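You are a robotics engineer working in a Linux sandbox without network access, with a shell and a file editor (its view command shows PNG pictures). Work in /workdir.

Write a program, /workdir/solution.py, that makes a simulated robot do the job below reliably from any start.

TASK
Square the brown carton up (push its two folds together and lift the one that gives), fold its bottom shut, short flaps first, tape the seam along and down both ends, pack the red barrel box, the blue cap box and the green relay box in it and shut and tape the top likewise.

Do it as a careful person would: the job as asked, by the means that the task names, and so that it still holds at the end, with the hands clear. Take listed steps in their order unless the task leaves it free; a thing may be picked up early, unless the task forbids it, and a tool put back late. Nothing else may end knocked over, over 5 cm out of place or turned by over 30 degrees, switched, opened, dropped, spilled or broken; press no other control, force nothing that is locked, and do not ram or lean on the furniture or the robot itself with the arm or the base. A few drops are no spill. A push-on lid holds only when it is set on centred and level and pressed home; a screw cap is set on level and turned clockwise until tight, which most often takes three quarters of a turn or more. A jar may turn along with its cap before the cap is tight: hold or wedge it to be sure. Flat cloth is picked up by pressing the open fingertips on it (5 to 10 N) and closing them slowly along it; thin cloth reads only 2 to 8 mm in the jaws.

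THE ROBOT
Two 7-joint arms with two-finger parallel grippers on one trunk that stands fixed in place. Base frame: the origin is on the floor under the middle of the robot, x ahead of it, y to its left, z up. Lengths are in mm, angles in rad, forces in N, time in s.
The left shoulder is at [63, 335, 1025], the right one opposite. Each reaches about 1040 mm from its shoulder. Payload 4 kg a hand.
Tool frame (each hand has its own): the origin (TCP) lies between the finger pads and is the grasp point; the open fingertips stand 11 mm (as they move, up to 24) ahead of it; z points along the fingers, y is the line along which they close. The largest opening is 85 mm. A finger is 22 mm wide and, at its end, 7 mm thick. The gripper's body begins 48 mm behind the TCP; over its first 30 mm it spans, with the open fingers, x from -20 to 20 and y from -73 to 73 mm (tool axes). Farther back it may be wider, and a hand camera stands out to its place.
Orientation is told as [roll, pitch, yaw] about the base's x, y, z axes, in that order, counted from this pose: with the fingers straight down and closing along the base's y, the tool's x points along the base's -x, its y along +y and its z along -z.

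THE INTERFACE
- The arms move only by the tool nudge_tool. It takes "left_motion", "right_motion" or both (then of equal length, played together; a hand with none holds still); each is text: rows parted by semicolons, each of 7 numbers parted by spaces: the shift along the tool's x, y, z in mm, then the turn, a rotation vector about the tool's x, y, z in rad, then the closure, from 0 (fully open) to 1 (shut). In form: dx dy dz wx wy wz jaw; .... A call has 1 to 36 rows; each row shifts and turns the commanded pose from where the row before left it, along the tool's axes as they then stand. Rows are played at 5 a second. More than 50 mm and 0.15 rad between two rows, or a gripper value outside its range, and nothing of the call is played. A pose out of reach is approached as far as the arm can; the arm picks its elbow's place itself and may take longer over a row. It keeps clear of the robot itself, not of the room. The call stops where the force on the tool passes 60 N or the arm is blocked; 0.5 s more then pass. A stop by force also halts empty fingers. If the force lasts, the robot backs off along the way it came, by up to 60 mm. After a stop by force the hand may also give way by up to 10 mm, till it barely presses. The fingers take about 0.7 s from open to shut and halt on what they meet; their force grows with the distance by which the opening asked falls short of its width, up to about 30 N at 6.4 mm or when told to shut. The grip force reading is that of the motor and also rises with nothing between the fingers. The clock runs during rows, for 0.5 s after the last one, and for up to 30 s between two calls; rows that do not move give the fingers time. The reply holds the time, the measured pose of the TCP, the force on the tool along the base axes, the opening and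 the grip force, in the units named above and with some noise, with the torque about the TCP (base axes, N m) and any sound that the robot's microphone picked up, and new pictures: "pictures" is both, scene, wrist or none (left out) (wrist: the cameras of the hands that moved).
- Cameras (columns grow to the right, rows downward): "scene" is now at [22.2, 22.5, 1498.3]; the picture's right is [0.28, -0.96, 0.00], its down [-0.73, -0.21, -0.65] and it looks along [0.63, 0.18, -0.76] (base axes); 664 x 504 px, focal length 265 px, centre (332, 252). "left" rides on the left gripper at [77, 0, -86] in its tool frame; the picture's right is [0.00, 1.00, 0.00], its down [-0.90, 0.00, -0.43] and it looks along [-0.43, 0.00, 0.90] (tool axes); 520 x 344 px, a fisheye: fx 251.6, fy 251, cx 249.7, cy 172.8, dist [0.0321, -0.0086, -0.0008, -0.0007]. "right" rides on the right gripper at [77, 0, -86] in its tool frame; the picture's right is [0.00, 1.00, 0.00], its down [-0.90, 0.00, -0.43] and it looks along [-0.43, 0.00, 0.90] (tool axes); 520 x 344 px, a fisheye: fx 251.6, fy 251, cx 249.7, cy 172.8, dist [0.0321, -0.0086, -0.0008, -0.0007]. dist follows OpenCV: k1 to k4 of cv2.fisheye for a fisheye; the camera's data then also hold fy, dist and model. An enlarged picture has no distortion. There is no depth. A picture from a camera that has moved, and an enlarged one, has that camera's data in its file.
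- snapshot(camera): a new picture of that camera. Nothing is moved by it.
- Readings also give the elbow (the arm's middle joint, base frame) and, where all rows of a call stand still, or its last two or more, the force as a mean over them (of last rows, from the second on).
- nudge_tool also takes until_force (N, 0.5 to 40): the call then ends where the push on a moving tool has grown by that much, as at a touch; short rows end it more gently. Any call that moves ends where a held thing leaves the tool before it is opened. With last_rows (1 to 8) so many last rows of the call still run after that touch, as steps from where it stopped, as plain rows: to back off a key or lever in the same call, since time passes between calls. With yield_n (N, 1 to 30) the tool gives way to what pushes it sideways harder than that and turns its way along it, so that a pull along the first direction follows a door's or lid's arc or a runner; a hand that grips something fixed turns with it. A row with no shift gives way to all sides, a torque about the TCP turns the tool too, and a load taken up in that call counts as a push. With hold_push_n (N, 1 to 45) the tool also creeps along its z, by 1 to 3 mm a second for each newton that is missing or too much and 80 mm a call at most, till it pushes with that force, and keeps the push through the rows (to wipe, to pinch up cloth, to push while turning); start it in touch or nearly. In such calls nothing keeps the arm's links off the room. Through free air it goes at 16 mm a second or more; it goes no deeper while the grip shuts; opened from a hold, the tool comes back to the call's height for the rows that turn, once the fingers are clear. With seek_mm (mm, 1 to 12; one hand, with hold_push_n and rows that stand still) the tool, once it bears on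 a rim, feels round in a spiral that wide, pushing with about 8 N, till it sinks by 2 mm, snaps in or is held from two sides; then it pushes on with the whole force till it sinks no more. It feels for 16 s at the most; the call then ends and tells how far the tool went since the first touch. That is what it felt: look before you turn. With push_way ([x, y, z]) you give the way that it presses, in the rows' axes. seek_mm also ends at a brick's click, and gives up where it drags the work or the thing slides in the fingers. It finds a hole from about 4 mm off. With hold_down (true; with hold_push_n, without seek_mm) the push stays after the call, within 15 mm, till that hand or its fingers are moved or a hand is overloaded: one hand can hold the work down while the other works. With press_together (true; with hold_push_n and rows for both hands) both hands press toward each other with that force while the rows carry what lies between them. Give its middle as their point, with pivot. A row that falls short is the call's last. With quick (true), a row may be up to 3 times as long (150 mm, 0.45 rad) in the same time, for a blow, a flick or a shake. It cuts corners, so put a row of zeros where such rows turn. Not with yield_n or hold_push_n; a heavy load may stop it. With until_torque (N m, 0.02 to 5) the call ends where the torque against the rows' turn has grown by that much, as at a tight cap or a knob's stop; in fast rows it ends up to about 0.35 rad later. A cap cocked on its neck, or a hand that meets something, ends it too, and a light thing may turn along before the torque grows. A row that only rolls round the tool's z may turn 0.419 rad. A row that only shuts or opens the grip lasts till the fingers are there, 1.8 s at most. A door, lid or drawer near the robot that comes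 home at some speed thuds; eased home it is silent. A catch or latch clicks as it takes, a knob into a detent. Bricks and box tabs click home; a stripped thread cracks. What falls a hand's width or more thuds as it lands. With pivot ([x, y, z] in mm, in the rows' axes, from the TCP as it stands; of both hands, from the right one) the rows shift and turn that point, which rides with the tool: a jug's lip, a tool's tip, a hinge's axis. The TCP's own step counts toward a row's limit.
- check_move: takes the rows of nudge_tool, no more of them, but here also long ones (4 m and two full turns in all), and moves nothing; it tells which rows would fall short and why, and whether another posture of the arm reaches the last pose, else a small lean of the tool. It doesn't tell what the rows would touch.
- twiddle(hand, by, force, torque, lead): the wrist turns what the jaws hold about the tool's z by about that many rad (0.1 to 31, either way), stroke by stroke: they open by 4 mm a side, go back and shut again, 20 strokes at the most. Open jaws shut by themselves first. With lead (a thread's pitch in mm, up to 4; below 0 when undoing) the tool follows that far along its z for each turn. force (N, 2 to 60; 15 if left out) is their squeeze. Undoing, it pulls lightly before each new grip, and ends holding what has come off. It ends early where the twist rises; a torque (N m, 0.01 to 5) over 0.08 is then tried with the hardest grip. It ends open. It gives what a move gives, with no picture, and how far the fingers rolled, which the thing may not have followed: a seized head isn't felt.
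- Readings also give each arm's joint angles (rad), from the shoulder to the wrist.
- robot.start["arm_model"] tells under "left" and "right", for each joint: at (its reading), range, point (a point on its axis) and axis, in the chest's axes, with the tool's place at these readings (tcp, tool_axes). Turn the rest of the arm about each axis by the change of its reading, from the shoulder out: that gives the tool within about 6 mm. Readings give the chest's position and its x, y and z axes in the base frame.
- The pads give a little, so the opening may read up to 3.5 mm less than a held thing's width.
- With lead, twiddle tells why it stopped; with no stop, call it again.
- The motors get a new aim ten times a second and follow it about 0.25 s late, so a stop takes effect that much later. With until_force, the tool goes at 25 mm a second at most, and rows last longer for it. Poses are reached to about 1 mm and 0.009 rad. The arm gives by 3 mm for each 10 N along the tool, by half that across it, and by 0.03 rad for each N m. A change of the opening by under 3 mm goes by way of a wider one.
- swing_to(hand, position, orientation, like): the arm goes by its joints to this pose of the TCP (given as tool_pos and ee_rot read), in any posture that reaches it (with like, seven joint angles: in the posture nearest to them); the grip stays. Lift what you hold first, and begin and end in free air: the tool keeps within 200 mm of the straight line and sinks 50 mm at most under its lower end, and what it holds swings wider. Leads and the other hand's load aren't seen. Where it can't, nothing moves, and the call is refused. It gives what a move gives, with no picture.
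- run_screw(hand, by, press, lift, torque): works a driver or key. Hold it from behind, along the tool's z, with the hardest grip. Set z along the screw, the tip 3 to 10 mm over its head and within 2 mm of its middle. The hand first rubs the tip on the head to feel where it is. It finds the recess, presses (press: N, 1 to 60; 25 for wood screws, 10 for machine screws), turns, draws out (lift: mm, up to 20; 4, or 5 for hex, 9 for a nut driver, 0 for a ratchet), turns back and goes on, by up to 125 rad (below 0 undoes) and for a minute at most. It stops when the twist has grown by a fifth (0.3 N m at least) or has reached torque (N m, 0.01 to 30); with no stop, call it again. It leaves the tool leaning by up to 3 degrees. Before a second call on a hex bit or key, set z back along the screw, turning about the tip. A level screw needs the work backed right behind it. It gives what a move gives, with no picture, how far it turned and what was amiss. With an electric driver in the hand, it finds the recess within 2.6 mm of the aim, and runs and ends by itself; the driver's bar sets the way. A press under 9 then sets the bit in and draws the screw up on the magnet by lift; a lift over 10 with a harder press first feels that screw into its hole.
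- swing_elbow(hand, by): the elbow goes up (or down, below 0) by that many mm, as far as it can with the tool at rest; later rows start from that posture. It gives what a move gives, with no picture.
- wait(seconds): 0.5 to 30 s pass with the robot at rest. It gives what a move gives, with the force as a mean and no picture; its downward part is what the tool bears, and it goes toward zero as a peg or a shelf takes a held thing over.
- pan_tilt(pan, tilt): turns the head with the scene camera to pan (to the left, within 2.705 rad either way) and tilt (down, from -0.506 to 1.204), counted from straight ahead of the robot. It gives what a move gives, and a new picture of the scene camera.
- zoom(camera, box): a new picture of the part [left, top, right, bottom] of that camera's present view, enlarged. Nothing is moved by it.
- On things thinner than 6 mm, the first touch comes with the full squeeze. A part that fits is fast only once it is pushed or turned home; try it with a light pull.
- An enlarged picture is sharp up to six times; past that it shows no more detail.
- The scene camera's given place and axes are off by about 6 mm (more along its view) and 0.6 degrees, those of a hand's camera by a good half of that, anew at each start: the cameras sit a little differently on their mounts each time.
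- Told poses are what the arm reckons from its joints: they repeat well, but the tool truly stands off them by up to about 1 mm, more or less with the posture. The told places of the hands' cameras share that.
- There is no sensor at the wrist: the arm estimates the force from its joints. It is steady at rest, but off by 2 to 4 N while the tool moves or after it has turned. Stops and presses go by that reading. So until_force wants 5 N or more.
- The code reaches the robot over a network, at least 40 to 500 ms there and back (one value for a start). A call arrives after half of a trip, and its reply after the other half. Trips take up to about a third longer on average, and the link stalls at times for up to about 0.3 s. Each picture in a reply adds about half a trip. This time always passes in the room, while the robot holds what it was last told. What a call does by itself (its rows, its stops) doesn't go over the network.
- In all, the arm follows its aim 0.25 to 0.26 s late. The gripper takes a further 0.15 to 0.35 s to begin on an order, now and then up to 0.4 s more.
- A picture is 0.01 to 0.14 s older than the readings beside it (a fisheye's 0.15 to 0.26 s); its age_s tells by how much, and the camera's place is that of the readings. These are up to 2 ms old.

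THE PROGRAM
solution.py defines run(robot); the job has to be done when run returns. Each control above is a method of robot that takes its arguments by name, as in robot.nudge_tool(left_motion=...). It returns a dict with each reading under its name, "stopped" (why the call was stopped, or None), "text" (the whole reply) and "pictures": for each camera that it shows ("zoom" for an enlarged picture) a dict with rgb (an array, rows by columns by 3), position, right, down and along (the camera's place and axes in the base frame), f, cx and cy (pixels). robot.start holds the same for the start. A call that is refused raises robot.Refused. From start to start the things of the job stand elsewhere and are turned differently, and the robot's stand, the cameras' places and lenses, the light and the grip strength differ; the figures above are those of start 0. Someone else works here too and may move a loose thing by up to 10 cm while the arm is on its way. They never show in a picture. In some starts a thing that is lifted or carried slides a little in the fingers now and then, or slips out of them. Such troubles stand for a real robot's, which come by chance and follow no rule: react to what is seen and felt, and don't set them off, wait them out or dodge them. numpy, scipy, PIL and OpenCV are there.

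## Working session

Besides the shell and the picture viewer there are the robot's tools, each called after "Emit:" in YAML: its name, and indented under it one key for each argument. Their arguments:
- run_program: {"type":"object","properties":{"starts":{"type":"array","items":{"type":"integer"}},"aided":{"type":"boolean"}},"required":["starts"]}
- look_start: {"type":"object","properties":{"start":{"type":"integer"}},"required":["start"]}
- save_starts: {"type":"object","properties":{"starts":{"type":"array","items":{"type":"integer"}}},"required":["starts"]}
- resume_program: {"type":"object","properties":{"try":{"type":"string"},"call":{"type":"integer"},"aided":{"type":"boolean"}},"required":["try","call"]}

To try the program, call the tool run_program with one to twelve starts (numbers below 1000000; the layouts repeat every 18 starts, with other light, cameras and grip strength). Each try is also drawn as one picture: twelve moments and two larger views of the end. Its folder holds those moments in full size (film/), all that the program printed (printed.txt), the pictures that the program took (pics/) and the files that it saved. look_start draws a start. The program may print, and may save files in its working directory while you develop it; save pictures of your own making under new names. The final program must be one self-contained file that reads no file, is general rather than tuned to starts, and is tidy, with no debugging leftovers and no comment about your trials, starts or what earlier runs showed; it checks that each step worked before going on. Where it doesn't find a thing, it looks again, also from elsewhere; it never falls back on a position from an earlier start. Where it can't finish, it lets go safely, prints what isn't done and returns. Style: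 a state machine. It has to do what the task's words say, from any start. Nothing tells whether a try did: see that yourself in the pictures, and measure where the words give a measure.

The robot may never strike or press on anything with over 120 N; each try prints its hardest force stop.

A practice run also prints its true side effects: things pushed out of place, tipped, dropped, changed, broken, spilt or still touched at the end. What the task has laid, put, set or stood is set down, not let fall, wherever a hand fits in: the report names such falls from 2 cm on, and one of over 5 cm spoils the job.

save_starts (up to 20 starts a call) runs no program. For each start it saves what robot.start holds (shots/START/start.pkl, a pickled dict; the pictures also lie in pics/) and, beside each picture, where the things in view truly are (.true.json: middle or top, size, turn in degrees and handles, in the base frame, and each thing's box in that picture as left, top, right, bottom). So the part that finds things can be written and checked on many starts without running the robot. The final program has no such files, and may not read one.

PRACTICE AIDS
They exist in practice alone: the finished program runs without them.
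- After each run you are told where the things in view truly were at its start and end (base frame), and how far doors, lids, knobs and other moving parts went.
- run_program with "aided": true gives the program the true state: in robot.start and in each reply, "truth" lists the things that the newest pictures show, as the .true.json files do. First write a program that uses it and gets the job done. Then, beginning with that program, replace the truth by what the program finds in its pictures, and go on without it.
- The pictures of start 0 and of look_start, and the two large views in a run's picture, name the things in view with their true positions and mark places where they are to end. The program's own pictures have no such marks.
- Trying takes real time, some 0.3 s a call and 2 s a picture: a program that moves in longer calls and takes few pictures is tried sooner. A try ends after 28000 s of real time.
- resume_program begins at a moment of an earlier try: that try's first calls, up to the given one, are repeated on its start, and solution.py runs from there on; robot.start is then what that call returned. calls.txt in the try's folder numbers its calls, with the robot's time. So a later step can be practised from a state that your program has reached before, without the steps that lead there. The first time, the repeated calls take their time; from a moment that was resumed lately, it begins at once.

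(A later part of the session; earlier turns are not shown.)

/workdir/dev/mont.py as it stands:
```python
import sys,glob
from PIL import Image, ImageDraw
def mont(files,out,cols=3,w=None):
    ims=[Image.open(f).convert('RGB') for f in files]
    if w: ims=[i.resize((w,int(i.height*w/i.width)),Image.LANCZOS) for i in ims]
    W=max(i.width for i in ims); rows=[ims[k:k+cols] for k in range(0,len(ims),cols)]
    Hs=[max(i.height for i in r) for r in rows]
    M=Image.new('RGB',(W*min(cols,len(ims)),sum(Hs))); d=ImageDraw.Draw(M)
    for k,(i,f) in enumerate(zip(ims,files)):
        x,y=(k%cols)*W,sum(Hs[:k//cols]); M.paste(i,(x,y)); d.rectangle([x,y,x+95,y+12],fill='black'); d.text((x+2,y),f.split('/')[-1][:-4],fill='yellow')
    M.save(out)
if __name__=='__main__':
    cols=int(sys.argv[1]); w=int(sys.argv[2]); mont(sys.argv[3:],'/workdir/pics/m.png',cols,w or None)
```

```bash
cd /workdir && ls dev && cat dev/lib.py
```

```text
e1.py
e_tape.py
fake.py
kin.py
lib.py
mont.py
show.sh
steps.py
t1.py
vis.py
import numpy as np, cv2, json, pickle
from scipy.spatial.transform import Rotation as Rot
from PIL import Image
import builtins
_log=open('log.txt','w')
def print(*a): builtins.print(*a,file=_log,flush=True)
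np.set_printoptions(precision=2,suppress=True,linewidth=200)
R0 = np.diag([-1.0, 1.0, -1.0])
UP=np.array([0,0,1.])
HANDS=('left','right')
def V(*a): return np.array(a,float)
def rot_of(e): return Rot.from_euler('xyz', e).as_matrix() @ R0
def euler_of(R): return Rot.from_matrix(R @ R0).as_euler('xyz')
def rx(a): return Rot.from_rotvec([np.radians(a),0,0]).as_matrix()
def ry(a): return Rot.from_rotvec([0,np.radians(a),0]).as_matrix()
def rz(a): return Rot.from_rotvec([0,0,np.radians(a)]).as_matrix()
def sind(a): return np.sin(np.radians(a))
def cosd(a): return np.cos(np.radians(a))
def unit(v): v=np.asarray(v,float); return v/np.linalg.norm(v)
def frame_zx(z,x):
    z=unit(z); x=np.asarray(x,float); x=unit(x-z*(x@z)); return np.column_stack([x,np.cross(z,x),z])
def proj(c,P):
    d=np.array(P)-np.array(c['position']); 
    x,y,z=d@np.array(c['right']),d@np.array(c['down']),d@np.array(c['along'])
    if c.get('model')=='fisheye':
        r=np.hypot(x,y); th=np.arctan2(r,z); k=c['dist']; td=th*(1+k[0]*th**2+k[1]*th**4+k[2]*th**6+k[3]*th**8)
        return c['cx']+c['f']*td*x/r, c['cy']+c['fy']*td*y/r
    return c['cx']+c['f']*x/z, c['cy']+c['f']*y/z
LIM=np.array([[-3.05,3.05],[-2.2,2.2],[-3.05,3.05],[.03,2.53],[-3.05,3.05],[-2.04,2.04],[-3.05,3.05]])
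def wrap(x): return (x+np.pi)%(2*np.pi)-np.pi
def posture(h,p,R,an,b=0):
    sg=SG[h]; S0=V(60,335*sg,1025); W=p-R[:,2]*309.5; d=np.linalg.norm(W-S0); u=(W-S0)/d; d=np.clip(d,244,733)
    a=(421**2-314.3**2+d*d)/(2*d); r=np.sqrt(421**2-a*a); up=unit(UP-u*u[2])
    E=S0+a*u+r*(cosd(an)*up+sind(an)*sg*np.cross(up,u)); e=(E-S0)/421
    az=np.arctan2(e[1],e[0]); q2=np.arccos(e[2]); M=Rot.from_euler('ZY',[az,q2]).as_matrix(); f=unit(M.T@(W-E))
    a3=np.arctan2(f[1],f[0]); q4=np.arccos(f[2]); M=M@Rot.from_euler('ZY',[a3,q4]).as_matrix()
    a5,a6,a7=Rot.from_matrix(M.T@R@np.diag([-1,-1,1.])).as_euler('ZYZ')
    return V(-sg*az,q2,sg*a3,q4,sg*wrap(a5+b*np.pi),a6*(1-2*b),sg*wrap(a7+b*np.pi))
def rod(ax,a):
    K=np.array([[0,-ax[2],ax[1]],[ax[2],0,-ax[0]],[-ax[1],ax[0],0]]); return np.eye(3)+np.sin(a)*K+(1-np.cos(a))*K@K
class Kin:
    def __init__(s,S,h):
        m=S['arm_model'][h]; s.h=h; s.at=np.array(m['at']); c=np.array(S['chest position'])
        s.pt=np.array(m['point'])+c; s.ax=np.array(m['axis']); s.ax/=np.linalg.norm(s.ax,axis=1)[:,None]
        s.tcp=np.array(m['tcp'])+c; s.R=Rot.from_matrix(np.array(m['tool_axes']).T).as_matrix()
    def fk(s,q):
        R=np.eye(3);t=np.zeros(3);P=[];A=[]
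        for i in range(7):
            P.append(R@s.pt[i]+t);A.append(R@s.ax[i])
            Ri=rod(s.ax[i],q[i]-s.at[i]); t=t+R@(s.pt[i]-Ri@s.pt[i]); R=R@Ri
        return R@s.tcp+t,R@s.R,np.array(P),np.array(A)
    def ik(s,p,R,q):
        q=np.array(q,float)
        for k in range(30):
            pc,Rc,P,A=s.fk(q)
            e=np.r_[(p-pc)/300,Rot.from_matrix(R@Rc.T).as_rotvec()]; n=np.linalg.norm(e)
            if n<1e-3: break
            J=np.vstack([np.cross(A,pc-P).T/300,A.T])
            q=np.clip(q+J.T@np.linalg.solve(J@J.T+1e-3*np.eye(6),e*min(1,0.3/n)),LIM[:,0],LIM[:,1])
        return q,n
    def swivel(s,q):
        P=s.fk(q)[2]; u=unit(P[5]-P[1]); up=unit(UP-u*u[2]); e=P[3]-P[1]
        return np.degrees(np.arctan2(SG[s.h]*np.cross(up,u)@e,up@e))
STATES=[]
class Rig:
    def __init__(s, robot):
        s.r=robot; s.last=dict(robot.start); s.p={}; s.R={}; s.jaw={}; s.T={'red tape gun':dict(name='red tape gun',centre=[609,-331,769],handles=[[0,0,0]])}; s.cam={}
        s.note(robot.start); s.swmax=dict(left=15,right=25)
        s.K={h:Kin(dict(s.last,arm_model=robot.start.get('arm_model') or ARM),h) for h in HANDS}
        for h in HANDS:
            s.sync(h); w=s.last[h+'_width']; s.jaw[h]=1.0 if s.last[h+'_finger_force']>8 else float(np.clip(1-w/85,0,1))
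    def note(s,o):
        s.last.update(o)
        for t in o.get('truth') or []: s.T[t['name'].replace('brown carton ','')]=dict(t,time=o.get('time_s'))
        s.cam.update(o.get('pictures') or {})
        STATES.append(dict({k:v for k,v in s.last.items() if k!='pictures'},truth=list(s.T.values()))); pickle.dump(STATES,open('states.pkl','wb'))
        return o
    def sync(s,h):
        s.p[h]=np.array(s.last[h+'_tool_pos'],float); s.R[h]=rot_of(s.last[h+'_ee_rot'])
    def swing(s,h,p,R,like=None):
        kw={} if like is None else dict(like=[float(x) for x in like])
        s.note(s.r.swing_to(hand=h,position=[float(x) for x in p],orientation=[float(x) for x in euler_of(R)],**kw)); s.p[h]=np.array(p,float); s.R[h]=R
    def sw(s,h,p,R,an=0,b=0):
        q=posture(h,p,R,an,b); s.swing(h,p,R,q); print('swing',h,q.round(2),np.array(s.last[h+'_joint angles']),s.last[h+'_elbow'])
    def path(s,left=None,right=None,step=40,turn=0.14,**kw):
        """each: list of (p,R,jaw) waypoints, None keeps"""
        W={h:w for h,w in (('left',left),('right',right)) if w}
        N=max(len(w) for w in W.values()); rows={h:[] for h in W}; dense={h:[] for h in W}
        for k in range(N):
            seg={};n=1
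            for h,w in W.items():
                p,R,j=(list(w[k])+[None]*3)[:3] if k<len(w) else (None,)*3
                p=s.p[h] if p is None else np.array(p,float); R=s.R[h] if R is None else R; j=s.jaw[h] if j is None else j
                rv=Rot.from_matrix(s.R[h].T@R).as_rotvec(); seg[h]=p,R,j,rv
                n=max(n,int(np.ceil(np.linalg.norm(p-s.p[h])/step)),int(np.ceil(np.linalg.norm(rv)/turn)))
            for h,(p,R,j,rv) in seg.items():
                Rc=s.R[h]
                for i in range(n):
                    rows[h].append(' '.join('%.5f'%v for v in [*(Rc.T@(p-s.p[h])/n),*(rv/n),j])); Rc=Rc@Rot.from_rotvec(rv/n).as_matrix(); dense[h].append((s.p[h]+(p-s.p[h])*(i+1)/n,Rc,j))
                s.p[h],s.R[h],s.jaw[h]=p,R,j
        n=len(rows[h]); i=0
        while i<n:
            e=min(n,i+36); lift=[]
            for h in W:
                q=s.last[h+'_joint angles']
                for k in range(i,e):
                    q,err=s.K[h].ik(*dense[h][k][:2],q)
                    if err>0.02: print('UNREACHABLE',h,k,n,q,dense[h][k][0]); raise RuntimeError('reach')
                    if s.K[h].swivel(q)>s.swmax[h] and k>i: e=k; lift=[h]; break
            k2=dict(kw)
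            if e<n: k2.pop('pictures',None)
            o=s.note(s.r.nudge_tool(**{h+'_motion':';'.join(r[i:e]) for h,r in rows.items()},**k2))
            extra=[l for l in o['text'].split('\n') if not l.startswith(('left_','right_','time_s','chest','head','pictures','left joints','right joints','stopped'))]
            if extra: print('  !',extra)
            if o['stopped']:
                print('  STOP',o['stopped'][:70])
                for h in W: s.sync(h)
                if 'left the tool' in o['stopped']:
                    k=i+int(o['stopped'].split('row ')[1].split()[0].strip(':'))-1
                    return s.path(**{h:dense[h][k:] for h in W},step=max(step,10),turn=turn,**kw)
                if 'until_force' not in kw: s.st('abort'); s.q(); s.snap(); raise RuntimeError('stopped')
                break
            i=e
            if lift:
                for h in W:
                    a0=s.K[h].swivel(s.last[h+'_joint angles'])
                    if h in lift or a0>0.6*s.swmax[h]:
                        p0=np.array(o[h+'_tool_pos']); o=s.note(s.r.swing_elbow(hand=h,by=150)); print('  elbow',h,round(a0),'->',round(s.K[h].swivel(o[h+'_joint angles'])),np.array(o[h+'_tool_pos'])-p0)
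        if 'hold_push_n' in kw:
            for h in W: s.sync(h)
        for h in W:
            e=np.array(o[h+'_tool_pos'])-s.p[h]; a=Rot.from_matrix(s.R[h].T@rot_of(o[h+'_ee_rot'])).magnitude()
            if np.linalg.norm(e)>8+np.linalg.norm(o[h+'_wrist_force']) or a>0.15: print('  OFF',h,e,a,o[h+'_joint angles']); raise RuntimeError('off')
        return o
    def go(s,h,p=None,R=None,jaw=None,**kw): return s.path(**{h:[(p,R,jaw)]},**kw)
    def wait(s,t=0.5): return s.note(s.r.wait(seconds=t))
    def snap(s,cam='scene'): return s.note(s.r.snapshot(camera=cam))['pictures'][cam]
    def zoom(s,cam,P,half):
        c=s.cam.get(cam) or s.snap(cam)
        if cam!='scene':
            R=rot_of(s.last[cam+'_ee_rot']); c=dict(c,position=np.array(s.last[cam+'_tool_pos'])+R@V(77,0,-86),right=R[:,1],down=R@V(-.902,0,-.432),along=R@V(-.432,0,.902))
        u,v=proj(c,P); H,W=c['rgb'].shape[:2]; hv=half*H/W if cam=='scene' else half
        u=np.clip(u,half,W-half); v=np.clip(v,hv,H-hv)
        return s.note(s.r.zoom(camera=cam,box=[float(x) for x in (u-half,v-hv,u+half,v+hv)]))['pictures']['zoom']
    def st(s,tag='',hands=HANDS):
        o=s.last
        print(tag,'t=%.0f'%o['time_s'],*['| %s e%s F%s M%s w%.1f'%(h[0],(np.array(o[h+'_tool_pos'])-s.p[h]).round(1),np.array(o[h+'_wrist_force']),np.array(o[h+'_ft_torque']),o[h+'_width']) for h in hands])
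    def tr(s,tag=''):
        T=s.T; cur={t['name'].replace('brown carton ','') for t in s.last.get('truth') or []}
        out=[]
        for n in sorted(cur):
            t=T[n]
            if 'now' in t: out.append(''.join(w[0] for w in n.split()).upper().replace('BF','b').replace('TF','t')+'=%g'%t['now'])
            elif n=='brown carton': out.insert(0,'C%s y%g t%s'%(t['centre'],t['yaw'],t['tilt']))
        print(tag,' '.join(out))
    def q(s,tag=''): print(tag,'q',*[np.array(s.last[h+'_joint angles']).round(1) for h in HANDS],'elb',s.last['left_elbow'],s.last['right_elbow'])
def lead(jaw): return float(np.interp(jaw,[0,.18,.35,.6,1],[11,16.3,20,23,24]))
SG={'left':1,'right':-1}
def both(f): return [f(h) for h in HANDS]
ARM={'left': {'at': [0.56828, 0.51278, 1.08228, 1.66016, -0.47281, 1.25751, -2.52968], 'range': [[-3.05433, 3.05433], [-2.19911, 2.19911], [-3.05433, 3.05433], [0.03491, 2.53073], [-3.05433, 3.05433], [-2.04204, 2.04204], [-3.05433, 3.05433]], 'point': [[60.0, 330.0, -128.4], [62.9, 334.5, 0.0], [153.3, 284.4, 183.3], [242.8, 223.7, 363.9], [407.9, 332.2, 297.1], [490.6, 389.8, 264.6], [490.8, 389.8, 97.1]], 'axis': [[0.0, 0.0, -1.0], [0.5382, 0.8428, 0.0], [0.4134, -0.264, 0.8714], [-0.3959, 0.8097, 0.4331], [0.7798, 0.5455, -0.3071], [-0.5733, 0.8193, -0.0002], [0.001, 0.0004, -1.0]], 'slides': [False, False, False, False, False, False, False], 'tcp': [491.0, 389.8, -44.9], 'tool_axes': [[-1.0, 0.0013, -0.001], [0.0013, 1.0, 0.0004], [0.001, 0.0004, -1.0]]}, 'right': {'at': [0.23457, 0.64368, -0.47159, 1.21946, 0.28397, 1.34041, 2.45358], 'range': [[-3.05433, 3.05433], [-2.19911, 2.19911], [-3.05433, 3.05433], [0.03491, 2.53073], [-3.05433, 3.05433], [-2.04204, 2.04204], [-3.05433, 3.05433]], 'point': [[60.0, -330.0, -128.4], [61.3, -335.2, 0.0],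 [185.5, -312.1, 168.3], [304.8, -277.7, 338.3], [458.1, -143.9, 292.8], [537.6, -78.2, 268.8], [537.8, -77.9, 101.3]], 'axis': [[0.0, 0.0, 1.0], [-0.2324, 0.9726, 0.0], [-0.5838, -0.1395, -0.7998], [-0.5605, 0.782, 0.2727], [-0.7525, -0.6184, 0.2267], [-0.635, 0.7725, -0.0003], [-0.0015, -0.0009, 1.0]], 'slides': [False, False, False, False, False, False, False], 'tcp': [538.0, -77.8, -40.7], 'tool_axes': [[-1.0, 0.0001, -0.0015], [0.0001, 1.0, 0.0009], [0.0015, 0.0009, -1.0]]}}
```

```bash
cd /workdir && cat dev/steps.py && cat dev/e_tape.py && cat dev/e1.py && cat dev/fake.py && cat dev/show.sh
```

```text
def square(g,shift=80,dwell=10):
    T=g.T
    c=V(*T['brown carton']['centre']); c[2]=740; A=rz(T['brown carton']['yaw']+90)
    P=lambda x,y,z: c+A@V(x,y,z)
    RL=A@rz(-90)@R0; RR=A@rz(90)@R0
    g.swing('left',P(0,150,220),RL,[0.3,0.6,0,1.5,0,1.0,-1.9])
    g.swing('right',P(0,-290,220),RR,[0.2,0.6,0,1.5,0,1.0,-1.3])
    g.path([(P(0,128,40),None,0.35),(P(0,128,21),)],[(P(0,-280,40),None,0.35),(P(0,-280,21),)])
    g.path([(P(0,121-20,20),)],[(P(0,-271+20,19),)],step=5)
    def pose(th,pre,tilt):
        sh=shift*(1-cosd(min(th,90)))
        r=P(0,-sh-110-150*cosd(th)-3.2*sind(th)-11+pre,21+150*(sind(th)-sind(2))-np.clip(th-50,0,15))
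        Rl=A@rx(-tilt)@rz(-90)@R0
        l=P(0,-sh+110+3.2*sind(th)-pre,1+22*sind(tilt))-Rl@V(-11,0,20)
        return (l,Rl),(r,)
    W=[pose(*a) for a in ((6,20,0),(12,16,0),(20,10,0),(30,5,0),(45,2,0),(60,0,5),(75,0,15),(90,0,30),(93,0,30))]
    g.path([w[0] for w in W],[w[1] for w in W],step=8)
    g.tr('arc'); C=P(0,-shift,76)
    g.path(right=[sq_pose('right',C+35*UP,A,113.2,0,70),sq_pose('right',C,A,113.2,-45)],step=10); g.tr('r'); g.st()
    g.path(left=[sq_pose('left',C-55*UP,A,121,0,55),sq_pose('left',C,A,123,-45)],step=10,pictures='scene'); g.tr('l'); g.st(); g.q()
    return C,A
def sq_pose(h,C,F,half,a,beta=42,jaw=0.18):
    n=V(0,-SG[h],0); u=ry(a)@UP
    R=F@frame_zx(n*cosd(beta)-u*sind(beta),-u)
    return (C+F@(-n*half)-R@V(-11,0,lead(jaw)),R,jaw)
def tumble(g,C0,F0,C1,F1,half,a0,a1,zmax,gap=25,shear=0):
    g.path(*both(lambda h:[sq_pose(h,C0,F0,half-6,a0)]),step=6); g.st('squeezed'); g.tr()
    rv=Rot.from_matrix(F1@F0.T).as_rotvec()
    def w(h,t,z=None):
        C=C0+(C1-C0)*t
        if z is not None: C[2]=z
        return sq_pose(h,C,Rot.from_rotvec(rv*t).as_matrix()@F0,half-6,a0+(a1-a0)*t)
    g.path(*both(lambda h:[w(h,t,740+zmax) for t in np.linspace(0,1,16)]+[w(h,1,C1[2]+8)]),step=15,pictures='scene'); g.st('turned'); g.tr(); g.q()
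    if shear:
        def sh(h,d):
            p,R,j=w(h,1,C1[2]+20); return p+F1@V(SG[h]*110*sind(d),-SG[h]*110*(1-cosd(d)),0),R,j
        g.path(*both(lambda h:[sh(h,d) for d in np.linspace(0,shear,7)]),pictures='scene'); g.tr('over'); g.st()
        g.path(*both(lambda h:[sh(h,d) for d in np.linspace(shear,0,7)])); g.tr('back')
    g.path(*both(lambda h:[w(h,1)]),step=3); g.st('down')
    g.path(*both(lambda h:[sq_pose(h,C1,F1,half+gap,a1)]),step=6)
    g.path(*both(lambda h:[sq_pose(h,C1+80*UP,F1,half+gap+30,0,50)]),pictures='scene'); g.tr('free')
def stand_pose(g,end):
    T=g.T; pv={n:V(*T[n+' '+end+' flap']['pivot']) for n in('front','back','left','right')}
    c=sum(pv.values())/4; c[2]=740
    u=unit((pv['left']-pv['right'])*V(1,1,0)); v=unit((pv['back']-pv['front'])*V(1,1,0))
    print('pose',c,np.degrees(np.arctan2(u[1],u[0])).round(1),np.degrees(np.arctan2(v[1],v[0])).round(1),[(n,pv[n][2],T[n+' '+end+' flap']['time']) for n in pv])
    return c,np.degrees(np.arctan2(u[1],u[0])),np.degrees(np.arctan2(v[1],v[0]))
def pinch_pose(h,c,au,av,z,jaw):
    # au: direction right wall -> left wall; av: front -> back
    s=SG[h]; v=V(cosd(av),sind(av),0); tilt=25 if h=='left' else 0
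    R=frame_zx(-UP*cosd(tilt)+v*sind(tilt),v)
    return (c+s*111.6*V(cosd(au),sind(au),0)+z*UP,R,jaw)
def fold_pose(Hn,d,th,r,lean,off=0,cam=None):
    f=UP*cosd(th)+d*sind(th); n=UP*sind(th)-d*cosd(th)
    R=frame_zx(-UP*cosd(lean)+d*sind(lean),-d if cam is None else cam)
    return (Hn+r*f+n*(1.6+off+11*abs(cosd(th+lean)))-R[:,2]*24,R,1)
def fold_pair(g,c,half,z,r,lean,end,pics='scene'):
    P=lambda h,th,off=0: fold_pose(c+V(0,SG[h]*half,z),V(0,-SG[h],0),th,r,lean,off)
    up=lambda w,dz:(w[0]+dz*UP,)+w[1:]
    g.path(*both(lambda h:[up(P(h,0,25),70),P(h,0,25)]))
    g.path(*both(lambda h:[P(h,th) for th in np.linspace(0,end,14)]),step=12,pictures=pics); g.st('folded'); g.tr()
    g.wait(12); g.tr()
    g.path(*both(lambda h:[P(h,th) for th in np.linspace(end,end*.5,7)]+[up(P(h,end*.5),110)]),pictures=pics); g.tr('released')
def long_pinch(h,c,yaw,z,jaw):
    A=rz(yaw); return (c+A@V(-SG[h]*76.6,SG[h]*70,z),A@rz(-90)@R0,jaw)
GH=ry(18)@rz(180)@R0; GP=V(-47-141.5,-17+50.5,4); GV=np.column_stack([[0,0,-1],[1,0,0],[0,-1,0]])
def gun_pose(r,a): G=ry(a)@GV; return (r+G@GP,G@GH)
def gt(g,tag):
    T=g.T; t=T['red tape gun']; R=rot_of(g.last['right_ee_rot'])@GH.T; p=V(*g.last['right_tool_pos']); C=V(*t['centre']); d=V(*t['handles'][0])-C
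    a=np.degrees(np.arctan2(d[0],d[2]))+10.5; r=C+ry(a)@GV@V(141.5,-50.5,0); c=(V(*T['front bottom flap']['pivot'])+V(*T['back bottom flap']['pivot']))/2+V(0,0,1.6)
    g.st(str(tag)+' slip%s roller%s a%.0f c%s B%s F%s'%((R.T@(C-p)-V(47,17,-4)).round(0),(r-c).round(0),a,c,T['back bottom flap']['now'],T['front bottom flap']['now']),['right'])
def take_gun(g):
    G0=rz(10); r0=V(*g.T['red tape gun']['centre'])+G0@V(141.5,-50.5,0)
    g.sw('right',r0+G0@GP+200*UP,G0@GH)
    g.path(right=[(r0+G0@GP+30*UP,None,0.4),(r0+G0@GP,)]); g.go('right',jaw=1)
    rv=Rot.from_matrix(GV@G0.T).as_rotvec(); W=[]
    for t in np.linspace(0,1,21)[1:]:
        G=Rot.from_rotvec(rv*t).as_matrix()@G0; cz=G[2,2]
        r=r0+(V(600,-270,0)-r0)*t; r[2]=739+27*cz+12*np.sqrt(1-cz*cz)+max(0,t-0.7)*150
        W.append((r+G@GP,G@GH))
    g.path(right=W,step=12); gt(g,'up')
def run(robot):
    g=Rig(robot); T=g.T; g.snap()
    c=V(537,-0.5,740)
    r=lambda x,z,y=0: c+V(x,y,173.6+z)
    RL=frame_zx(V(.707*sind(30),-.707*sind(30),-cosd(30)),V(-1,1,0)); tip=RL@V(11,0,11)
    g.path(left=[(r(-65,70)-tip,RL,0),(r(-65,-8)-tip,)],step=15)
    take_gun(g); g.snap('right')
    g.path(right=[gun_pose(r(143,-50,-150),10),gun_pose(r(140,-50),20)],step=15); gt(g,'ready'); g.q()
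    g.path(right=[gun_pose(r(127,-50),20),gun_pose(r(119,-50),20)],step=4); gt(g,'wall')
    g.path(right=[gun_pose(r(*w),20) for w in ((119,0),(120,8),(118,15),(110,17),(103,15),(100,11),(10,11))],step=8); gt(g,'half')
    R2=frame_zx(V(0,-sind(35),-cosd(35)),V(0,1,0)); tip2=R2@V(11,0,11)
    g.path(left=[(r(-65,30)-tip,),(r(-65,40,100)-tip,),(r(40,40,70)-tip2,R2),(r(40,-6,55)-tip2,)],step=20); gt(g,'hold')
    for x,a in ((-50,-20),(-103,-50)):
        g.path(right=[gun_pose(r(x,11),a)],step=10); gt(g,x)
    g.path(right=[gun_pose(r(*w),-62) for w in ((-120,11),(-132,9),(-135,0),(-132,-15))],step=8); gt(g,'corner')
    g.path(right=[gun_pose(r(-120,-20),-62)],step=4); gt(g,'in'); g.q()
    g.path(right=[gun_pose(r(-120,-62),-62)],step=6); gt(g,'down'); g.zoom('scene',r(-113,-20),40)
    for a in (-48,-38,-30,-22):
        g.path(right=[gun_pose(r(-120,-62),a)],step=8); gt(g,a)
    g.zoom('scene',r(-113,-20),40)
    g.path(right=[gun_pose(r(-150,-62),-22)],step=8); gt(g,'away')
    g.path(right=[gun_pose(r(-155,-62,-70),-22)],step=8); gt(g,'away');g.zoom('scene',r(-113,-20),40)
def run(robot):
    g=Rig(robot); T=g.T; T.pop('red tape gun')
    g.sw('right',V(480,-380,1000),rz(10)@GH); g.snap('right')
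    G0=rz(10); r0=V(*T['red tape gun']['centre'])+G0@V(141.5,-50.5,0)
    g.path(right=[(r0+G0@GP+60*UP,None,0.4),(r0+G0@GP,)]); g.go('right',jaw=1)
    rv=Rot.from_matrix(GV@G0.T).as_rotvec(); W=[]
    for t in np.linspace(0,1,21)[1:]:
        G=Rot.from_rotvec(rv*t).as_matrix()@G0; cz=G[2,2]
        r=r0+(V(r0[0]-150,-270,0)-r0)*t; r[2]=739+27*cz+12*np.sqrt(1-cz*cz)+max(0,t-0.7)*150
        W.append((r+G@GP,G@GH))
    g.swmax['right']=50; g.path(right=W,step=12)
    def slip():
        R=rot_of(g.last['right_ee_rot'])@GH.T; return (R.T@(V(*T['red tape gun']['centre'])-g.last['right_tool_pos'])-V(47,17,-4)).round(0)
    out=[slip()]
    for k in range(6):
        g.path(right=[gun_pose(V(560,-150,880),10),gun_pose(V(520,0 if k%2==0 else -250,900),0)],step=15 if k<4 else 40); out.append(slip())
        if g.last['right_width']<10: break
    builtins.print(g.last['right_finger_force'],*out)
"""kinematic stand-in: python3 dev/fake.py RUN CALL  (runs solution.py from that saved state)"""
import sys,os,pickle,glob,numpy as np
sys.path.insert(0,'/workdir/dev')
from kin import K,Rot
R0=np.diag([-1.,1,-1])
class Fake:
    class Refused(Exception): pass
    def __init__(s,st,ns): s.o=dict(st); s.ns=ns; s.q={h:np.array(st[h+'_joint angles']) for h in K}; s.P={h:(np.array(st[h+'_tool_pos']),Rot.from_euler('xyz',st[h+'_ee_rot']).as_matrix()@R0) for h in K}; s.n=0; s.ymax=0; s.gap=999; s.start=s.out()
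    def out(s):
        s.n+=1
        for h in K:
            s.o[h+'_tool_pos']=list(s.P[h][0]); s.o[h+'_ee_rot']=list(Rot.from_matrix(s.P[h][1]@R0).as_euler('xyz')); s.o[h+'_joint angles']=list(s.q[h]); s.o[h+'_elbow']=[round(x) for x in K[h].fk(s.q[h])[2][3]]
        c=dict(rgb=np.zeros((504,664,3),np.uint8),position=[22,22,1498],right=[0,-1,0],down=[-.76,0,-.65],along=[.65,0,-.76],f=265,cx=332,cy=252)
        return dict(s.o,stopped=None,text='time_s',time_s=0,pictures={k:c for k in('scene','zoom','left','right')})
    def check(s):
        L={h:K[h].fk(s.q[h]) for h in K}; s.ymax=max(s.ymax,L['left'][2][3:,1].max())
        pts={h:np.vstack([np.linspace(L[h][2][3],L[h][2][5],8),np.linspace(L[h][2][5],L[h][0]-70*L[h][1][:,2],8)]) for h in K}
        s.gap=min(s.gap,np.linalg.norm(pts['left'][:,None]-pts['right'],axis=2).min())
    def nudge_tool(s,**kw):
        rows={h:[np.array(r.split(),float) for r in kw[h+'_motion'].split(';')] for h in K if h+'_motion' in kw}
        for i in range(len(list(rows.values())[0])):
            for h in rows:
                r=rows[h][i]; p,R=s.P[h]; assert np.linalg.norm(r[:3])<=50 and np.linalg.norm(r[3:6])<=.15
                s.P[h]=p+R@r[:3],R@Rot.from_rotvec(r[3:6]).as_matrix(); s.q[h],e=K[h].ik(*s.P[h],s.q[h])
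            s.check()
        return s.out()
    def swing_to(s,hand,position,orientation,like=None):
        s.P[hand]=np.array(position),Rot.from_euler('xyz',orientation).as_matrix()@R0; s.q[hand],e=K[hand].ik(*s.P[hand],like or s.q[hand]); assert e<.01,'swing'; s.check(); return s.out()
    def swing_elbow(s,hand,by):
        s.q[hand],e=K[hand].ik(*s.P[hand],s.ns['posture'](hand,*s.P[hand],5,int(s.q[hand][5]<0))); return s.out()
    def __getattr__(s,n): return lambda **kw: s.out()
if __name__=='__main__':
    d=glob.glob('/workdir/runs/%03d*'%int(sys.argv[1]))[0]; H=pickle.load(open(d+'/states.pkl','rb')); N=len(open(d+'/calls.txt').read().strip().split('\n'))
    N=int(open(d+'/calls.txt').read().strip().split('\n')[-1].split()[0]); st=H[max(0,len(H)-1-(N-int(sys.argv[2])))]
    os.chdir('/tmp'); ns={}; exec(compile(open('/workdir/solution.py').read(),'/workdir/solution.py','exec'),ns); f=Fake(st,ns)
    try: ns['run'](f)
    except Exception: print(open('/tmp/log.txt').read()[-400:]); raise
    print('ok calls',f.n,'left ymax',round(f.ymax),'arm gap',round(f.gap))
#!/bin/bash
# usage: show.sh cols width pattern
cd /workdir; date; D=$(ls -d runs/*|tail -1); cat $D/log.txt | sed -E 's/ (RW|BW)=[-0-9.]+//g; s/ [BFLR][bt]=-?[01](\.[0-9])?\b//g; s/ +/ /g; s/M\[[^]]*\]//g; s/\[\(.front.*//'; [ -n "$1" ] && python3 dev/mont.py $1 $2 $(ls $D/pics/*${3}.png | tail -${4:-12})
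```

View /workdir/start0/pics/000_scene.png

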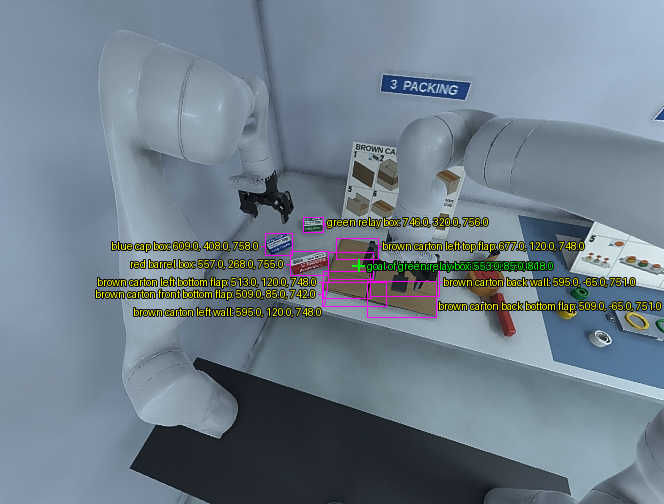

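```bash
cd /workdir && ls runs && tail -15 runs/026*/calls.txt | cut -c1-200 && cat runs/026*/log.txt | cut -c1-260 && cat dev/mont.py dev/vis.py
```

```text
002_start0
003_start3
004_start3
005_start2
006_start2
007_start2
008_start2
009_start2
010_start2
011_start2
012_start2
013_start2
014_start2
015_start2
016_start2
017_start2
018_start2
019_start2
020_start2
021_start2
022_start2
023_start2
024_start2
025_start2
026_start2
027_start0
027_start1
027_start2
027_start3
027_start4
027_start5
027_start6
027_start8
68 196.9 s nudge_tool
69 198.6 s nudge_tool
70 201.7 s nudge_tool
71 205.1 s nudge_tool
72 206.6 s nudge_tool
73 208.8 s nudge_tool
74 209.0 s zoom
75 211.1 s nudge_tool
76 212.8 s nudge_tool
77 214.4 s nudge_tool
78 216.0 s nudge_tool
79 216.2 s zoom
80 217.9 s nudge_tool
81 220.4 s nudge_tool
82 220.7 s zoom
swing right [-0.01  0.77  0.    1.    0.06  1.68  0.18] [-0.02  0.76  0.01  1.    0.06  1.68  0.19] [351.0, -340.1, 1329.0]
  elbow right 24 -> 24 [-0.7  0.7 -0.2]
  elbow right 26 -> 21 [ 0.   0.  -0.1]
  elbow right 27 -> 9 [-0.2  0.2 -0.4]
up slip[ 1.  0. -2.] roller[  63. -268. -119.] a0 c[537.    0.  913.6] B90.4 F90.4 t=171 | r e[ 0.   0.1 -0.1] F[-3.9 -1.3 -4.8] M[ 0.06  0.11 -0.52] w22.0
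ready slip[102.   6.  34.] roller[ 120.  -34. -156.] a17 c[537.    0.5 913.6] B90.4 F90.4 t=176 | r e[-0.2  0.3 -1.9] F[-3.3 -0.7 -4.9] M[ 0.24 -0.55 -0.72] w22.0
 q [ 0.9  0.4  0.3  2.  -0.7  0.3 -2.3] [-0.1  1.4 -0.5  0.7 -1.5  1.4 -1.3] elb [165.0, 209.0, 1414.2] [473.9, -375.2, 1081.9]
  elbow right 29 -> 4 [-0.2  0.5  0. ]
wall slip[101.  14.  32.] roller[ 116.  -31. -161.] a13 c[537.    0.  913.6] B90.4 F90.4 t=181 | r e[0.  0.4 0.2] F[-2.  -0.5 -5. ] M[ 0.24 -0.68 -0.46] w22.9
half slip[82. 72. 29.] roller[ 128.  -29. -122.] a-11 c[537.    0.  913.6] B90.4 F90.4 t=187 | r e[ 1.3 -0.2  0.4] F[ 0.6 -2.7 -3.8] M[-0.15 -0.45 -0.34] w29.4
  STOP stopped in row 4 (left hand): the held thing left the tool; the comman
hold slip[106.  37.  18.] roller[  80. -108. -122.] a5 c[501.5  90.5 913.6] B53.7 F73.8 t=192 | r e[ 0.7  0.4 -0.2] F[-2.1  0.  -4.2] M[ 0.1  -0.03 -0.45] w23.2
-50 slip[107.  27.  47.] roller[  78. -138.  -79.] a-31 c[501.5  90.5 913.6] B53.7 F73.9 t=197 | r e[ 1.  -0.4 -1.6] F[-2.6 -1.4 -3.9] M[ 0.41  0.06 -0.76] w22.9
  STOP stopped in row 5 (right hand): the held thing left the tool; the comma
-103 slip[347. -53. 168.] roller[ -26. -258.  -24.] a112 c[502.   91.  913.6] B53.3 F72.3 t=202 | r e[-0.3 -0.1  0.8] F[-3.6  0.1 -1. ] M[ 0.24 -0.13 -0.62] w0.0
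corner slip[356. -59. 167.] roller[ -26. -258.  -24.] a112 c[502.   91.  913.6] B53.2 F72.1 t=205 | r e[-0.6  0.1  1.2] F[-5.  -0.4  0. ] M[ 0.25 -0.28 -0.69] w0.0
in slip[343. -61. 167.] roller[ -26. -258.  -24.] a112 c[502.   91.  913.6] B53.2 F72.0 t=207 | r e[-0.5  0.4  1. ] F[-3.1  0.3  0.7] M[ 0.16 -0.31 -0.34] w0.0
 q [ 0.3  0.7  0.1  1.5 -0.8  1.1 -1.3] [ 0.   0.9 -0.1  2.4 -1.4  1.6  1.2] elb [318.8, 265.0, 1350.0] [398.1, -333.9, 1276.0]
down slip[323. -23. 167.] roller[ -26. -258.  -24.] a112 c[502.   91.  913.6] B53.2 F71.8 t=209 | r e[-0.6  0.   0.6] F[-4.  -0.1 -0.4] M[ 0.23 -0.24 -0.57] w0.0
-48 slip[312.  17. 166.] roller[ -26. -258.  -24.] a112 c[502.   91.  913.6] B53.1 F71.7 t=211 | r e[-0.7  0.   1. ] F[-3.8 -0.6 -0.6] M[ 0.2  -0.11 -0.63] w0.0
-38 slip[296.  46. 168.] roller[ -26. -258.  -24.] a112 c[502.   91.  913.6] B53.1 F71.5 t=213 | r e[-0.3 -0.2  0.8] F[-3.4 -1.  -1.1] M[ 0.24 -0.16 -0.68] w0.0
-30 slip[280.  67. 168.] roller[ -26. -258.  -24.] a112 c[502.   91.  913.6] B53.1 F71.4 t=214 | r e[-0.1 -0.2  0.3] F[-4.2 -0.5 -1.1] M[ 0.32 -0.06 -0.73] w0.0
-22 slip[263.  87. 166.] roller[ -25. -258.  -24.] a112 c[501.5  91.  913.6] B53.1 F71.3 t=216 | r e[-0.4  0.   0.1] F[-3.  -0.8  0.4] M[ 0.12 -0.11 -0.51] w0.0
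away slip[275. 115. 166.] roller[ -25. -258.  -24.] a112 c[501.5  91.  913.6] B53.1 F71.3 t=218 | r e[-0.7  0.1  0.5] F[-3.5 -0.4 -1.4] M[ 0.27 -0.1  -0.45] w0.0
away slip[277. 119.  96.] roller[ -25. -258.  -24.] a112 c[501.5  91.  913.6] B53.1 F71.3 t=220 | r e[-0.2  0.2  0.4] F[-4.2 -1.1 -0.4] M[ 0.11 -0.07 -0.64] w0.0
import sys,glob
from PIL import Image, ImageDraw
def mont(files,out,cols=3,w=None):
    ims=[Image.open(f).convert('RGB') for f in files]
    if w: ims=[i.resize((w,int(i.height*w/i.width)),Image.LANCZOS) for i in ims]
    W=max(i.width for i in ims); rows=[ims[k:k+cols] for k in range(0,len(ims),cols)]
    Hs=[max(i.height for i in r) for r in rows]
    M=Image.new('RGB',(W*min(cols,len(ims)),sum(Hs))); d=ImageDraw.Draw(M)
    for k,(i,f) in enumerate(zip(ims,files)):
        x,y=(k%cols)*W,sum(Hs[:k//cols]); M.paste(i,(x,y)); d.rectangle([x,y,x+95,y+12],fill='black'); d.text((x+2,y),f.split('/')[-1][:-4],fill='yellow')
    M.save(out)
if __name__=='__main__':
    cols=int(sys.argv[1]); w=int(sys.argv[2]); mont(sys.argv[3:],'/workdir/pics/m.png',cols,w or None)
import numpy as np, json, cv2
from PIL import Image
def load(f):
    c=json.load(open(f.replace('.png','.json'))); c['rgb']=np.array(Image.open(f).convert('RGB')); return c
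def project(c,P):
    d=np.asarray(P,float)-np.array(c['position'])
    x,y,z=d@np.array(c['right']),d@np.array(c['down']),d@np.array(c['along'])
    if c.get('model')=='fisheye':
        r=np.hypot(x,y)+1e-9; th=np.arctan2(r,z); k=c['dist']; td=th*(1+k[0]*th**2+k[1]*th**4+k[2]*th**6+k[3]*th**8)
        return np.stack([c['cx']+c['f']*td*x/r, c['cy']+c['fy']*td*y/r],-1)
    return np.stack([c['cx']+c['f']*x/z, c['cy']+c.get('fy',c['f'])*y/z],-1)
def ortho(c,o,ex,ey,xr,yr,s,grid=10):
    xs=np.arange(xr[0],xr[1],1/s); ys=np.arange(yr[1],yr[0],-1/s)
    P=np.array(o,float)+xs[None,:,None]*np.array(ex)+ys[:,None,None]*np.array(ey)
    uv=(project(c,P)-0.5).astype(np.float32)
    im=cv2.remap(c['rgb'],uv[...,0],uv[...,1],cv2.INTER_CUBIC)
    if grid:
        ov=im.copy()
        for x in range(int(np.ceil(xr[0]/grid))*grid,int(xr[1]),grid):
            u=int((x-xr[0])*s); cv2.line(ov,(u,0),(u,im.shape[0]),(0,255,255),1); cv2.putText(im,str(x),(u+1,10),0,0.35,(0,0,255)); cv2.putText(ov,str(x),(u+1,10),0,0.35,(0,0,255))
        for y in range(int(np.ceil(yr[0]/grid))*grid,int(yr[1]),grid):
            v=int((yr[1]-y)*s); cv2.line(ov,(0,v),(im.shape[1],v),(0,255,255),1); cv2.putText(im,str(y),(0,v-1),0,0.35,(0,0,255)); cv2.putText(ov,str(y),(0,v-1),0,0.35,(0,0,255))
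        im=cv2.addWeighted(im,0.7,ov,0.3,0)
    return im
```

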